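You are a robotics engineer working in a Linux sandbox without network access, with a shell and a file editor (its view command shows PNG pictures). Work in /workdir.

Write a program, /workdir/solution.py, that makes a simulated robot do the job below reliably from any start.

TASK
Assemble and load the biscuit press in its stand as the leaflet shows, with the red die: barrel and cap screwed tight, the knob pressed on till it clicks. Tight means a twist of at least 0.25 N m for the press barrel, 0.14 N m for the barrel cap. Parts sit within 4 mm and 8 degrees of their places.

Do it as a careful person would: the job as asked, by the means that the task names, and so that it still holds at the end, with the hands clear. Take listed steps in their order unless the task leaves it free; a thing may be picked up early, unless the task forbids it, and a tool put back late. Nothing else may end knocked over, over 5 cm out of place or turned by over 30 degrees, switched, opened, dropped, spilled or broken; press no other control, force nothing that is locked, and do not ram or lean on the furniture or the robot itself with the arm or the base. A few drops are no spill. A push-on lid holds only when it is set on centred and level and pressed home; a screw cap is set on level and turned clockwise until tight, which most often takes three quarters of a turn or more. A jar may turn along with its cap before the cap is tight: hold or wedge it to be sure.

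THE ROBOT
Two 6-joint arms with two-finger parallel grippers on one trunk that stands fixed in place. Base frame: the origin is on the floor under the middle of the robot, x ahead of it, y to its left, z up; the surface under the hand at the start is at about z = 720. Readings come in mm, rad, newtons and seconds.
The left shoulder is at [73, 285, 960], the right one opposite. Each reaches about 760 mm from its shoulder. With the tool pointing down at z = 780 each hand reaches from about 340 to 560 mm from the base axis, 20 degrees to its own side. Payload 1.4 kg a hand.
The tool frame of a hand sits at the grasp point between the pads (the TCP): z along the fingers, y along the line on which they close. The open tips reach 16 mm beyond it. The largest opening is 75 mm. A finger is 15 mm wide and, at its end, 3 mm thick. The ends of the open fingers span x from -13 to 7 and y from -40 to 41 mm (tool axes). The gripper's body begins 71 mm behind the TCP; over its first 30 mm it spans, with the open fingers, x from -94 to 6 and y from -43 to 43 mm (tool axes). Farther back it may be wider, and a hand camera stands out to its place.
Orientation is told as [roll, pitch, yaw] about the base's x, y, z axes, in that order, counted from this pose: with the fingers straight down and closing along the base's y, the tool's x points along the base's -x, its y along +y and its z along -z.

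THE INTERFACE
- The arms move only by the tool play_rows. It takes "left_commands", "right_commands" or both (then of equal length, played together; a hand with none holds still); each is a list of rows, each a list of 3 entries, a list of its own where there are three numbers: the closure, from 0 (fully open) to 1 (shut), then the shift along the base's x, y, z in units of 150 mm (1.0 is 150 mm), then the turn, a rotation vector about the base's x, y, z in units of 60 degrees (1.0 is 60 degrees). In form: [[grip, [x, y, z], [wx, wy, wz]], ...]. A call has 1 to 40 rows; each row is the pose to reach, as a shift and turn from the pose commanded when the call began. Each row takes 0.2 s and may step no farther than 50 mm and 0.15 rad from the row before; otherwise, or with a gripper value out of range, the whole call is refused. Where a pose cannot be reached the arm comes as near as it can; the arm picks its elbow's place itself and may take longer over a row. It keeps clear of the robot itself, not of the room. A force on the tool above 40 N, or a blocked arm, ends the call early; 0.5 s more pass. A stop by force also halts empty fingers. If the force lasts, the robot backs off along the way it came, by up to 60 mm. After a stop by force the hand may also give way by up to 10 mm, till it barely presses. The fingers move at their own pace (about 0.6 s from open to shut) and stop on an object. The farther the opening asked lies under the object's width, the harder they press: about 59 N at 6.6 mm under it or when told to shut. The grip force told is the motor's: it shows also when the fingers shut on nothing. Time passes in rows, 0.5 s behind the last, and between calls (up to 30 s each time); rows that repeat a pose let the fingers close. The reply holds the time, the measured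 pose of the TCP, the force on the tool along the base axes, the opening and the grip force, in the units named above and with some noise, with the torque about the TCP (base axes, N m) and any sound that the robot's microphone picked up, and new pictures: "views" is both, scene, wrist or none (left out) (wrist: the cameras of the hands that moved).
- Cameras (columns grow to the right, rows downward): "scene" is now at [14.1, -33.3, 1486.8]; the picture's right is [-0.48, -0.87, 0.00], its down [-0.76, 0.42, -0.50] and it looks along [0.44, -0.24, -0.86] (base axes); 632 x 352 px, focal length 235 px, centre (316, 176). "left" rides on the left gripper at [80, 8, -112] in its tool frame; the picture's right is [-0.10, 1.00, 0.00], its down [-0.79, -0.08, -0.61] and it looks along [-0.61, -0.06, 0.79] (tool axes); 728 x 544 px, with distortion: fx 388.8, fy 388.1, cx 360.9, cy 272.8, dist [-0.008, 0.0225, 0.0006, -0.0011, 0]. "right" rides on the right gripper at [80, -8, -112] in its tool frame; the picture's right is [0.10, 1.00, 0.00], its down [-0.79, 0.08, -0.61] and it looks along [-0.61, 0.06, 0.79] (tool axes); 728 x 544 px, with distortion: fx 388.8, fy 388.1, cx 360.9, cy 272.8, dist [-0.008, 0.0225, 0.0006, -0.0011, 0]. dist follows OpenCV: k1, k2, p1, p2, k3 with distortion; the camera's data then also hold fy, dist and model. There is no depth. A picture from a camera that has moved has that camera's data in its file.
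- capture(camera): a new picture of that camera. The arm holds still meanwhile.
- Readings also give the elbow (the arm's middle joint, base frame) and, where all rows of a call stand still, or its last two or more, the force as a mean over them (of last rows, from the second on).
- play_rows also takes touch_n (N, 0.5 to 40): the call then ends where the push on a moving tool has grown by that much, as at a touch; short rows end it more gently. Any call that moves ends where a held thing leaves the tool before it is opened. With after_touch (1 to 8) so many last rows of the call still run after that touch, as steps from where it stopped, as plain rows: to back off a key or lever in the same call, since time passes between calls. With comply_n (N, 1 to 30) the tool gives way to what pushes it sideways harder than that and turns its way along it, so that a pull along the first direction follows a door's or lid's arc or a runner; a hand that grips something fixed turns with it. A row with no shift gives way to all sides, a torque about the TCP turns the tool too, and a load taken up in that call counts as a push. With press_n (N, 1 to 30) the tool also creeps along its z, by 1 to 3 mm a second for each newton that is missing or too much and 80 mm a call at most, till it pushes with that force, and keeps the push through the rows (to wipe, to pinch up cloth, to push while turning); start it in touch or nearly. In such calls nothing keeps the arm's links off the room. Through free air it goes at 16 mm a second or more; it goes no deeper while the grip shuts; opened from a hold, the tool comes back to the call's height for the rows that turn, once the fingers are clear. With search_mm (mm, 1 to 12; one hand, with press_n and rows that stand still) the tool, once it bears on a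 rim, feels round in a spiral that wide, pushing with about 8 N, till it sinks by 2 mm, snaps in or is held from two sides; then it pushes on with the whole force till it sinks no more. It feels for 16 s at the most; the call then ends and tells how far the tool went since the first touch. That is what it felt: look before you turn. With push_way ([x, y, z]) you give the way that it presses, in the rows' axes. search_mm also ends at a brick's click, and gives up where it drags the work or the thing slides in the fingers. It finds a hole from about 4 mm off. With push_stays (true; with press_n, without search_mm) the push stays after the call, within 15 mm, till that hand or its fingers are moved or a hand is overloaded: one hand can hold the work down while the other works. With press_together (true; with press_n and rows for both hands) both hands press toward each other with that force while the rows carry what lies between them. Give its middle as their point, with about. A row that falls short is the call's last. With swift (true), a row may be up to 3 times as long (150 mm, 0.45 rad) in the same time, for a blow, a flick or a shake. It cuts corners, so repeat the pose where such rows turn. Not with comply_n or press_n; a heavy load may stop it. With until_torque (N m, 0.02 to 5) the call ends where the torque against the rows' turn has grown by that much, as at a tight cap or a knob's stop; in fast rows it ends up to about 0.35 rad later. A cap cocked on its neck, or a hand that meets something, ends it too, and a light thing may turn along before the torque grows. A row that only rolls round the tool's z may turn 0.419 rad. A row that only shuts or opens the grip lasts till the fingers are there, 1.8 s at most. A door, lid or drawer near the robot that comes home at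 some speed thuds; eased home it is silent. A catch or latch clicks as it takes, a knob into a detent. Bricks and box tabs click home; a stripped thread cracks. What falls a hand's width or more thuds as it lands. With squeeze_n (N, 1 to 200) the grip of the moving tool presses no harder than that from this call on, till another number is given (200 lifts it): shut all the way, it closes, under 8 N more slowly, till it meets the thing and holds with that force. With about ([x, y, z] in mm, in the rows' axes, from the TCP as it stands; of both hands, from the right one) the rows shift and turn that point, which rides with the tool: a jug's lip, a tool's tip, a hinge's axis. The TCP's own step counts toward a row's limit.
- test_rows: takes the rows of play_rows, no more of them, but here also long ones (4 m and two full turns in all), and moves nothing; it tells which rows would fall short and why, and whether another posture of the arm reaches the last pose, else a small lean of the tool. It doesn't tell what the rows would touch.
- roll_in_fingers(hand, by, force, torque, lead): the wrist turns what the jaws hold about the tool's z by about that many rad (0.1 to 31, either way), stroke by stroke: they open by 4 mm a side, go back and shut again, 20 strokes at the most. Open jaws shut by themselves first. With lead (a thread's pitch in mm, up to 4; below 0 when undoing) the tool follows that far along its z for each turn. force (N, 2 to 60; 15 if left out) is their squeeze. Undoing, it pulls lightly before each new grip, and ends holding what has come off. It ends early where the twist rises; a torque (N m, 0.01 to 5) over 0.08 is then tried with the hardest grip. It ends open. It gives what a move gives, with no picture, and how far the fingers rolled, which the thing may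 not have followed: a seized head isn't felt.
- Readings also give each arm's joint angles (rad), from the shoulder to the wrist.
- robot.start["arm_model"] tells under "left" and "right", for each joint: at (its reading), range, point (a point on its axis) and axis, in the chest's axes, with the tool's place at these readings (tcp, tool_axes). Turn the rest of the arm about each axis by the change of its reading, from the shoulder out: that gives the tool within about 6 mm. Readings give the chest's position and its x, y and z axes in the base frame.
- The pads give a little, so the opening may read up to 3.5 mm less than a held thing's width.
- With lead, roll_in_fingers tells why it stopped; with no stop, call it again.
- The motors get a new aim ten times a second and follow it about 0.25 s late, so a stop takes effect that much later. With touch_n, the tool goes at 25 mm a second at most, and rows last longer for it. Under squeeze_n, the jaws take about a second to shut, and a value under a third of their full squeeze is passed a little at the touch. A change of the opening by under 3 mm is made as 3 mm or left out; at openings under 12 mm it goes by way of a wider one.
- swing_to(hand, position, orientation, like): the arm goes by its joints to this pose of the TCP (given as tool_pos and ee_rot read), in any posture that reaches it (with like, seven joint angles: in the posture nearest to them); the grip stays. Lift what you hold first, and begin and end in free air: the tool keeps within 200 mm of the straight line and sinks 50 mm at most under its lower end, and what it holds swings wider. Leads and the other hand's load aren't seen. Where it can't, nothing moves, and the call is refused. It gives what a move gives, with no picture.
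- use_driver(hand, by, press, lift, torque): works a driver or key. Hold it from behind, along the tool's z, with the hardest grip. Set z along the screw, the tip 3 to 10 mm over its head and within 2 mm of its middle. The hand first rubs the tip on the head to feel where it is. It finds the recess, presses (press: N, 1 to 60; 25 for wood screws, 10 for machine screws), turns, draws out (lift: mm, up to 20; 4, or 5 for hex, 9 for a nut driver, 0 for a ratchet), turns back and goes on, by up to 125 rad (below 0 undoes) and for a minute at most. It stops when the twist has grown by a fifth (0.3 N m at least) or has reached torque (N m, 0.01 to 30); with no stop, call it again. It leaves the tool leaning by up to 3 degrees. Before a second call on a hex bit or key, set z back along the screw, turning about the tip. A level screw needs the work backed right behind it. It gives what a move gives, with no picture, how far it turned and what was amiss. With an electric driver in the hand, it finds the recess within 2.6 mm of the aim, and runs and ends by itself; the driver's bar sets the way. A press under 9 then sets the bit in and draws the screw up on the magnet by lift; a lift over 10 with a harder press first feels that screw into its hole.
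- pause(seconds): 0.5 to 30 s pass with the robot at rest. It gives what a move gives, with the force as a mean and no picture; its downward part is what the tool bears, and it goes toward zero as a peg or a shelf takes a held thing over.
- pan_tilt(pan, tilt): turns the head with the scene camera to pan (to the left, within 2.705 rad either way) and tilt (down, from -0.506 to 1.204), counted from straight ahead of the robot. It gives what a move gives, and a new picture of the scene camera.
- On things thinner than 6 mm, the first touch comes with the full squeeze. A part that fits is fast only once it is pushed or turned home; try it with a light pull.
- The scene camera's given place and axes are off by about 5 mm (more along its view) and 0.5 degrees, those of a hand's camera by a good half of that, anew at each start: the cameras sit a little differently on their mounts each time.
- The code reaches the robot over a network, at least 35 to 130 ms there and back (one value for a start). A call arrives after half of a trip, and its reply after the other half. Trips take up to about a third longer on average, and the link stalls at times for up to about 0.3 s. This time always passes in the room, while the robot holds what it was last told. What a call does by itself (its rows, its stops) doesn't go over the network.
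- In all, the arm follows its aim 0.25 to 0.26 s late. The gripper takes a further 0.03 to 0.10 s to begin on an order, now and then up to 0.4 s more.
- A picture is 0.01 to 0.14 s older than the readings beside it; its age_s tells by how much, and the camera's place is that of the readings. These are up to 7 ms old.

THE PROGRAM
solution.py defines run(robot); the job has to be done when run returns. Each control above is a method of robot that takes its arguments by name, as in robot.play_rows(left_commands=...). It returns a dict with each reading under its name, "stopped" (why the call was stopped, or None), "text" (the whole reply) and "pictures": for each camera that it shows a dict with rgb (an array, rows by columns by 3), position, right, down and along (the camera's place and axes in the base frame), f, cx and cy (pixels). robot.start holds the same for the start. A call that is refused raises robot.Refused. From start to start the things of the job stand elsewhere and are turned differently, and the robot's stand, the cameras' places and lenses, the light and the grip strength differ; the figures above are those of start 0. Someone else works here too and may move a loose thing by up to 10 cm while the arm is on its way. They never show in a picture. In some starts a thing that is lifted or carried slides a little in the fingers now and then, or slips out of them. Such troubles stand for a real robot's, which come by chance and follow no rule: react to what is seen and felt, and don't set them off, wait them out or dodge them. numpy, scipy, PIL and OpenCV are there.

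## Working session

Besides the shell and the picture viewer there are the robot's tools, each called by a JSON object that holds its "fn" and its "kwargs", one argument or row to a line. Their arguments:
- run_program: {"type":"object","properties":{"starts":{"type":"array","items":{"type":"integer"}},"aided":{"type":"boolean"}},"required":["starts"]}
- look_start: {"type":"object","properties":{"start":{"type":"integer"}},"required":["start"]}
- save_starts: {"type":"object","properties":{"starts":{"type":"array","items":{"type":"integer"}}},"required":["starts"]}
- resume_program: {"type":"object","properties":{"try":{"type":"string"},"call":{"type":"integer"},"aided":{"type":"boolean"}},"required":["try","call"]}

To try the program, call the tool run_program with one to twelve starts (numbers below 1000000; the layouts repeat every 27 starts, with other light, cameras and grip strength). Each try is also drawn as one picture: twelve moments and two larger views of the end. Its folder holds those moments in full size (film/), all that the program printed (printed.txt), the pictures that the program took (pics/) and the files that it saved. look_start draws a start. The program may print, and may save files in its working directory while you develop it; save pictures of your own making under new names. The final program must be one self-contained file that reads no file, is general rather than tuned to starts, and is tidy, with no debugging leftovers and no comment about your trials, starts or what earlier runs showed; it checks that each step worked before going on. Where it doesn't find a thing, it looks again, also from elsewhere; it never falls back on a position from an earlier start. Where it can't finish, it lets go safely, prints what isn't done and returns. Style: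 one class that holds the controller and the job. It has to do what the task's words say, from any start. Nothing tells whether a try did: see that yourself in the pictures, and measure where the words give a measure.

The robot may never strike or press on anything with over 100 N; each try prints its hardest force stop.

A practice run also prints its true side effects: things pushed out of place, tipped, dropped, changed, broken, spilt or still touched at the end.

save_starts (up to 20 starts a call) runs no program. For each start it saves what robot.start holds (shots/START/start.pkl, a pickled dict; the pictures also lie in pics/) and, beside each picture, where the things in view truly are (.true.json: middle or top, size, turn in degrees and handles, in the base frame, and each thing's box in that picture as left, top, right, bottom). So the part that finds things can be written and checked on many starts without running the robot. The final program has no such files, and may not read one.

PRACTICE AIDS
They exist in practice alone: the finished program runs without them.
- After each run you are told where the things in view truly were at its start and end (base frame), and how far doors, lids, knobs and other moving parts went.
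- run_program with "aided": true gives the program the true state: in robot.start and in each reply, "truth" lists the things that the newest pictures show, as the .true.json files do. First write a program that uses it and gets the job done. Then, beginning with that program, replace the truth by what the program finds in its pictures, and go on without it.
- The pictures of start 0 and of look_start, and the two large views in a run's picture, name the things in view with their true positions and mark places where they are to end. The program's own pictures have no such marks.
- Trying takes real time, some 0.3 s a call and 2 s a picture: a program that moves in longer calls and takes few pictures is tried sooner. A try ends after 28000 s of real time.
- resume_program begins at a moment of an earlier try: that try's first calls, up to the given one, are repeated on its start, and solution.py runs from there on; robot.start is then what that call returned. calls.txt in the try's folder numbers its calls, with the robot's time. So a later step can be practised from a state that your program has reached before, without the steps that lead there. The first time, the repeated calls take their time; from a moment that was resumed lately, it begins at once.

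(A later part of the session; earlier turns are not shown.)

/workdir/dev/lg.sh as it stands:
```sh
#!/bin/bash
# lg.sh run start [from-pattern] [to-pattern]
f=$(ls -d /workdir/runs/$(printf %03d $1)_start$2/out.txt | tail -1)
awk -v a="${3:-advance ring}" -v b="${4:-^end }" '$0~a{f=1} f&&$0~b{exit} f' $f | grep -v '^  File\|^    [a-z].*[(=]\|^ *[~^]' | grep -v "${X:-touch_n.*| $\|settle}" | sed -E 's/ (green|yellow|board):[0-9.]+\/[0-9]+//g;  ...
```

```bash
cd /workdir; for s in 40 32 48 27; do echo "== $s"; grep -a "PLAN cap\|PLAN knob\|UPEND\| find cap\| find knob\|enter\|STOP\|set_down\|locate\|click_on" runs/050_start$s/out.txt | awk '/UPEND/{f=1} f' | sed -E 's/; the commanded pose is now the measured one//; s/ < <lambda>.*//; s/ < advance.*//' | grep -v "locate cap\|find cap.*True" | cut -c1-150 | head -60; done
```

```text
== 40
UPEND cap lean 0 ca[540 14 739 y-53 t0]
#274 t661 set_down left cap ([442.   78.9 759.7]<90)
UPEND cap lean 90 ca[448 81 759 y178 t90]
#300 t726 set_down left cap ([442.2  88.4 749.7]<180)
UPEND cap lean 0 ca[442 82 739 y-73 t0]
#328 t797 set_down right cap ([451.6  87.9 759.7]<90)
UPEND cap lean 90 ca[446 85 759 y87 t90]
#356 t868 set_down left cap ([380.   57.6 755.3]<168)
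UPEND cap lean 0 ca[385 53 739 y146 t0]
#380 t920 set_down left cap ([447.4  21.1 759.7]<90)
UPEND cap lean 0 ca[416 49 739 y88 t180]
#406 t979 set_down left cap ([447.4  21.3 759.7]<90)
UPEND failed it failed at every attempt
   PLAN cap lean 90 g -60 to [] ca[482 58 759 y43 t90]
#439 t1064 enter right cap 2.88 120 -> True 5.7s
#446 t1076 enter right cap 2.88 100 -> True 21.7s
UPEND knob lean 0 kn[514 -254 744 y102 t0]
#544 t1330 set_down right knob ([479.6 -42.4 748.5]<90)
   #545 STOP stopped in row 24 (right hand): the held thing left the tool | follow < travel < set_down < relay < upend
#548 t1342 locate knob
#553 t1351 find knob 2 views 0.55 -> False 2.5s
#567 t1378 find knob 8 views 0.45 -> False 7.2s
#581 t1410 find knob 14 views 0.40 -> False 7.9s
#595 t1445 find knob 20 views 0.33 -> False 8.6s
UPEND failed the knob was not found
== 32
UPEND cap lean 0 ca[309 -87 739 y-113 t0]
#271 t644 set_down right cap ([307.7  65.3 759.7]<90)
UPEND cap lean 0 ca[327 14 739 y136 t180]
#296 t701 set_down left cap ([299.3 108.4 759.7]<90)
UPEND cap lean 90 ca[329 107 759 y-43 t90]
#322 t762 set_down left cap ([306.6 115.5 749.7]<180)
UPEND cap lean 0 ca[324 114 739 y-162 t180]
#347 t817 set_down left cap ([306.9 105.8 759.7]<90)
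UPEND cap lean 90 ca[348 110 759 y-178 t90]
#372 t879 set_down left cap ([306.3 115.5 749.7]<180)
UPEND cap lean 0 ca[323 113 739 y95 t180]
#397 t939 set_down left cap ([309.7  46.1 759.7]<90)
UPEND failed it failed at every attempt
   PLAN cap lean 90 g -60 to [] ca[336 50 758 y2 t90]
#431 t1028 enter right cap 1.31 120 -> True 5.6s
#436 t1039 enter right cap 1.31 100 -> True 21.2s
UPEND knob lean 0 kn[375 -176 744 y22 t0]
#539 t1329 set_down left knob ([307.  101.2 748.5]<90)
   #543 STOP stopped in row 3 (left hand): the force on the tool passed its limit at 53 N (the readings are from after the stop) | settle < set_down <
UPEND knob lean 89 kn[323 112 812 y-177 t91]
#545 t1350 set_down left knob
UPEND knob lean 0 kn[323 50 744 y-32 t0]
#566 t1398 set_down left knob ([312.9 -18.6 748.5]<90)
#574 t1415 locate knob
#579 t1427 find knob 2 views 0.55 -> True 4.2s
UPEND knob lean 70 kn[336 -19 746 y-4 t69]
#592 t1462 set_down right knob ([ 313.8 -120.3  761.7]<156)
#601 t1482 locate knob
#606 t1495 find knob 2 views 0.55 -> True 5.3s
UPEND knob lean 180 kn[337 -131 744 y-135 t180]
   PLAN knob lean 180 g -135 to [95] kn[337 -131 744 y-135 t180]
#648 t1588 set_down left knob ([307.2 101.3 749.7]<95)
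   PLAN knob lean 95 g 53 to [] kn[325 100 746 y179 t69]
   PLAN knob lean 72 g 30 to [] kn[325 100 746 y179 t69]
#696 t1698 enter left knob 1.05 66.30 -> True 39.7s
#713 t1724 click_on left -> True 57.3s
== 48
UPEND cap lean 0 ca[430 205 739 y-156 t0]
#293 t680 set_down left cap ([381.5  19.6 759.7]<90)
UPEND cap lean 90 ca[379 26 759 y-134 t90]
#317 t731 set_down left cap ([376.7  28.1 755.3]<168)
UPEND cap lean 0 ca[374 22 739 y178 t0]
#342 t792 set_down right cap ([381.9  33.5 759.7]<90)
UPEND cap lean 90 ca[379 25 759 y135 t90]
#369 t855 set_down left cap ([395.7 -37.  749.7]<180)
UPEND cap lean 0 ca[396 -40 739 y-77 t0]
#395 t917 set_down right cap ([381.6  33.4 759.7]<90)
UPEND cap lean 90 ca[375 26 759 y135 t90]
#422 t975 set_down right cap ([373.3  28.  755.3]<168)
UPEND failed it failed at every attempt
   PLAN cap lean 0 g 30 to [] ca[378 24 739 y109 t0]
#458 t1057 enter left cap 1.31 120 -> True 12.5s
#466 t1072 enter left cap 1.31 100 -> True 27.8s
UPEND knob lean 0 kn[666 -182 744 y-145 t0]
#637 t1438 set_down right knob ([405.8 -47.3 748.5]<90)
UPEND knob lean 90 kn[393 -44 789 y47 t92]
#646 t1464 set_down right knob
UPEND knob lean 1 kn[358 91 744 y-109 t0]
#670 t1514 set_down right knob ([301.1  58.1 748.5]<90)
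UPEND knob lean 90 kn[311 44 794 y-133 t92]
#678 t1536 set_down right knob
UPEND knob lean 0 kn[398 45 744 y171 t0]
#700 t1584 set_down right knob ([364.2 185.3 748.5]<90)
#710 t1607 locate knob
#715 t1616 find knob 2 views 0.55 -> True 4.1s
UPEND knob lean 71 kn[361 180 746 y-49 t69]
UPEND failed it failed at every attempt
   PLAN knob lean 71 g 38 to [] kn[361 180 746 y-49 t69]
#814 t1828 enter left knob 1.57 66.30 -> True 15.9s
#838 t1860 click_on left -> True 81.4s
== 27
UPEND cap lean 18 ca[488 -456 737 y-56 t16]
UPEND cap lean 17 ca[488 -456 737 y-56 t16]
#339 t787 set_down right cap ([381.3  76.6 759.7]<90)
UPEND cap lean 90 ca[381 62 759 y-96 t90]
#368 t850 set_down right cap ([373.   75.2 755.3]<168)
UPEND cap lean 0 ca[381 70 739 y3 t0]
#396 t915 set_down right cap ([378.5  83.3 759.7]<90)
UPEND cap lean 90 ca[383 68 759 y-48 t90]
#424 t981 set_down left cap ([491.8  74.6 749.7]<180)
UPEND cap lean 0 ca[500 59 739 y-104 t0]
#451 t1041 set_down left cap ([379.6 144.2 759.7]<90)
UPEND failed it failed at every attempt
   PLAN cap lean 90 g -30 to [] ca[362 150 759 y134 t90]
#509 t1173 enter right cap 3.93 120 -> True 140.1s
#513 t1182 enter right cap 3.93 100 -> True 15.6s
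UPEND knob lean 0 kn[525 -244 744 y-163 t0]
#617 t1439 set_down right knob ([445.7  76.3 748.5]<90)
#628 t1465 locate knob
#633 t1476 find knob 2 views 0.55 -> True 4.3s
UPEND knob lean 90 kn[440 62 748 y-93 t90]
UPEND knob lean 90 kn[440 62 748 y-93 t90]
UPEND knob lean 90 kn[440 62 748 y-93 t90]
UPEND knob lean 90 kn[440 62 748 y-93 t90]
UPEND knob lean 90 kn[440 62 748 y-93 t90]
UPEND failed it failed at every attempt
   PLAN knob lean 92 g 53 to [] kn[440 62 748 y-93 t90]
#1084 t2432 locate knob
#1089 t2444 find knob 2 views 0.55 -> False 3.9s
#1103 t2473 find knob 8 views 0.45 -> True 9.9s
   PLAN knob lean 91 g -45 to [0] kn[440 62 748 y-93 t90]
#1309 t2904 set_down right knob ([ 365.1 -222.7  730. ]<0)
   #1311 STOP stopped in row 7 (right hand): the held thing left the tool | follow < travel < set_down < fetch
#1314 t2920 locate knob
#1319 t2932 find knob 2 views 0.55 -> True 4.3s
   PLAN knob lean 71 g 30 to [] kn[373 -246 746 y147 t69]
#1356 t3018 enter right knob 4.97 66.30 -> True 14.5s
#1373 t3042 click_on right -> True 50.1s
```

```bash
cd /workdir; W=200 dev/lg.sh 50 27 "UPEND knob lean 90" "#760 " | grep -v "bear" | head -60; echo ......; W=200 dev/lg.sh 50 32 "UPEND knob lean 0" "#566 " | head -30
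```

```text
UPEND knob lean 90 kn[440 62 748 y-93 t90]
no relay
UPEND knob lean 90 kn[440 62 748 y-93 t90]
no relay
UPEND knob lean 90 kn[440 62 748 y-93 t90]
no relay
UPEND knob lean 90 kn[440 62 748 y-93 t90]
no relay
UPEND knob lean 90 kn[440 62 748 y-93 t90]
no relay
UPEND failed it failed at every attempt
#633 t1476 advance knob
#633 t1476 shift_plunger
#633 t1476 plan_shift plunger -> (right,[ 5.1 -0.  62.9]<158,R{cost=1.17}) 1.4s
   #636 look left cap:0.75/12 barrel:0.86/2 plunger:0.60/1
   #639 look left cap:0.77/1 barrel:0.80/1 plunger:0.67/2
   #643 look left cap:0.83/1 barrel:0.68/0
#649 t1536 brace left R{cost=1.17} -> None 43.9s
   #651 look right stand:0.75/0 cap:0.86/4 barrel:0.72/0 ring:0.86/0 plunger:0.56/1
   #654 right 1 {'squeeze_n': 40} F [0.7, 0.5, -0.1] M [0.02, -0.02, -0.03] w 9.0 38.8 | 
#666 t1570 check_seat right plunger 87.59
   #667 look right stand:0.66/0 knob:0.72/1 cap:0.69/1 barrel:0.68/0 plunger:0.70/1
#667 t1570 advance knob
#667 t1570 shift_plunger
#667 t1570 plan_shift plunger -> (right,[ 5.1 -0.  62.9]<158,R{cost=1.18}) 1.4s
   #670 look left cap:0.71/3 barrel:0.81/1 plunger:0.64/0
   #674 look left cap:0.79/1 barrel:0.83/1 plunger:0.74/1
   #677 look left cap:0.89/3 barrel:0.76/0
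#683 t1606 brace left R{cost=1.18} -> None 29.5s
   #685 look right stand:0.75/0 cap:0.81/1 barrel:0.71/0 ring:0.86/0 plunger:0.74/0
   #688 right 1 {'squeeze_n': 40} F [0.9, 0.2, 0.0] M [-0.01, 0.02, 0.06] w 8.8 39.7 | 
#699 t1637 check_seat right plunger 86.54
   #700 look right stand:0.71/1 knob:0.70/0 cap:0.72/0 barrel:0.68/0 plunger:0.66/1
#700 t1638 advance knob
#700 t1638 shift_plunger
#700 t1638 plan_shift plunger -> (right,[ 5.1 -0.  62.9]<158,R{cost=1.19}) 1.4s
   #703 look left cap:0.76/3 barrel:0.82/1 plunger:0.60/1
   #707 look left cap:0.78/0 barrel:0.90/1 plunger:0.79/0
   #710 look left cap:0.88/1 barrel:0.70/0
#714 t1669 brace left R{cost=1.19} -> None 27.4s
   #716 look right stand:0.72/0 cap:0.78/1 barrel:0.71/1 ring:0.83/0 plunger:0.55/1
   #720 right 1 {'squeeze_n': 40} F [-1.5, -0.6, -0.4] M [0.01, 0.03, 0.02] w 8.8 40.3 | 
#732 t1705 check_seat right plunger 83.89
   #733 look right stand:0.67/1 knob:0.67/0 cap:0.68/0 barrel:0.76/0 plunger:0.73/5
#733 t1705 advance knob
#733 t1705 shift_plunger
#733 t1705 plan_shift plunger -> (right,[ 5.1 -0.  62.9]<158,R{cost=1.18}) 1.2s
   #736 look left cap:0.66/2 barrel:0.89/0 plunger:0.88/1
   #740 look left cap:0.78/2 barrel:0.86/0 plunger:0.85/0
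   #743 look left cap:0.87/5 barrel:0.69/0
#749 t1741 brace left R{cost=1.18} -> None 29.0s
   #751 look right stand:0.76/1 cap:0.86/1 barrel:0.74/0 ring:0.81/0 plunger:0.78/1
   #755 right 1 {'squeeze_n': 40} F [-1.0, 0.5, 0.0] M [0.01, 0.0, 0.04] w 9.0 39.3 | 
......
UPEND knob lean 0 kn[375 -176 744 y22 t0]
relay knob R{hand=left cost=3.11 spots=([307.  101.2 748.5]<90)}
#526 t1302 pick knob R{hand=left cost=3.11 spots=([307.  101.2 748.5]<90)}
   #529 look left knob:0.79/3
   #531 look left knob:0.70/1
   #533 look left knob:0.56/1
   #536 left 1 {'squeeze_n': 60} F [0.1, 0.4, 0.4] M [0.0, -0.02, 0.02] w 34.8 56.5 | 
   #539 look left knob:0.69/2
#539 t1329 set_down left knob ([307.  101.2 748.5]<90)
   #542 look left stand:0.46/6 knob:0.81/1 ring:0.82/1
   #543 left 9 {} F [-1.7, -1.3, 0.0] M [0.23, -0.05, 0.08] w 34.8 55.8 | stops so far: 1, the hardest at 53 N STOP row 3 (left hand): the force on the tool passed its limit at 53 N (the readings are 
#543 t1345 recover STOP row 3 (left hand): the force on the tool passed its limit at 53 N (the readings are from after the stop)
UPEND knob lean 89 kn[323 112 812 y-177 t91]
#545 t1350 set_down left knob
   #549 look left stand:0.73/0 knob:0.70/2
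   #555 look left stand:0.73/2 knob:0.82/1 ring:0.86/0
UPEND knob lean 0 kn[323 50 744 y-32 t0]
relay knob R{hand=left cost=3.12 spots=([312.9 -18.6 748.5]<90)}
#555 t1373 pick knob R{hand=left cost=3.12 spots=([312.9 -18.6 748.5]<90)}
   #557 look left stand:0.66/9 knob:0.79/2 barrel:0.64/0 ring:0.73/1
   #559 look left stand:0.73/2 knob:1.00/1 ring:0.67/1
   #561 look left stand:0.76/3 knob:0.90/1 ring:0.47/0
   #563 left 1 {'squeeze_n': 60} F [0.0, -0.2, 0.0] M [0.0, 0.02, -0.01] w 34.8 55.5 | stops so far: 1, the hardest at 53 N
```

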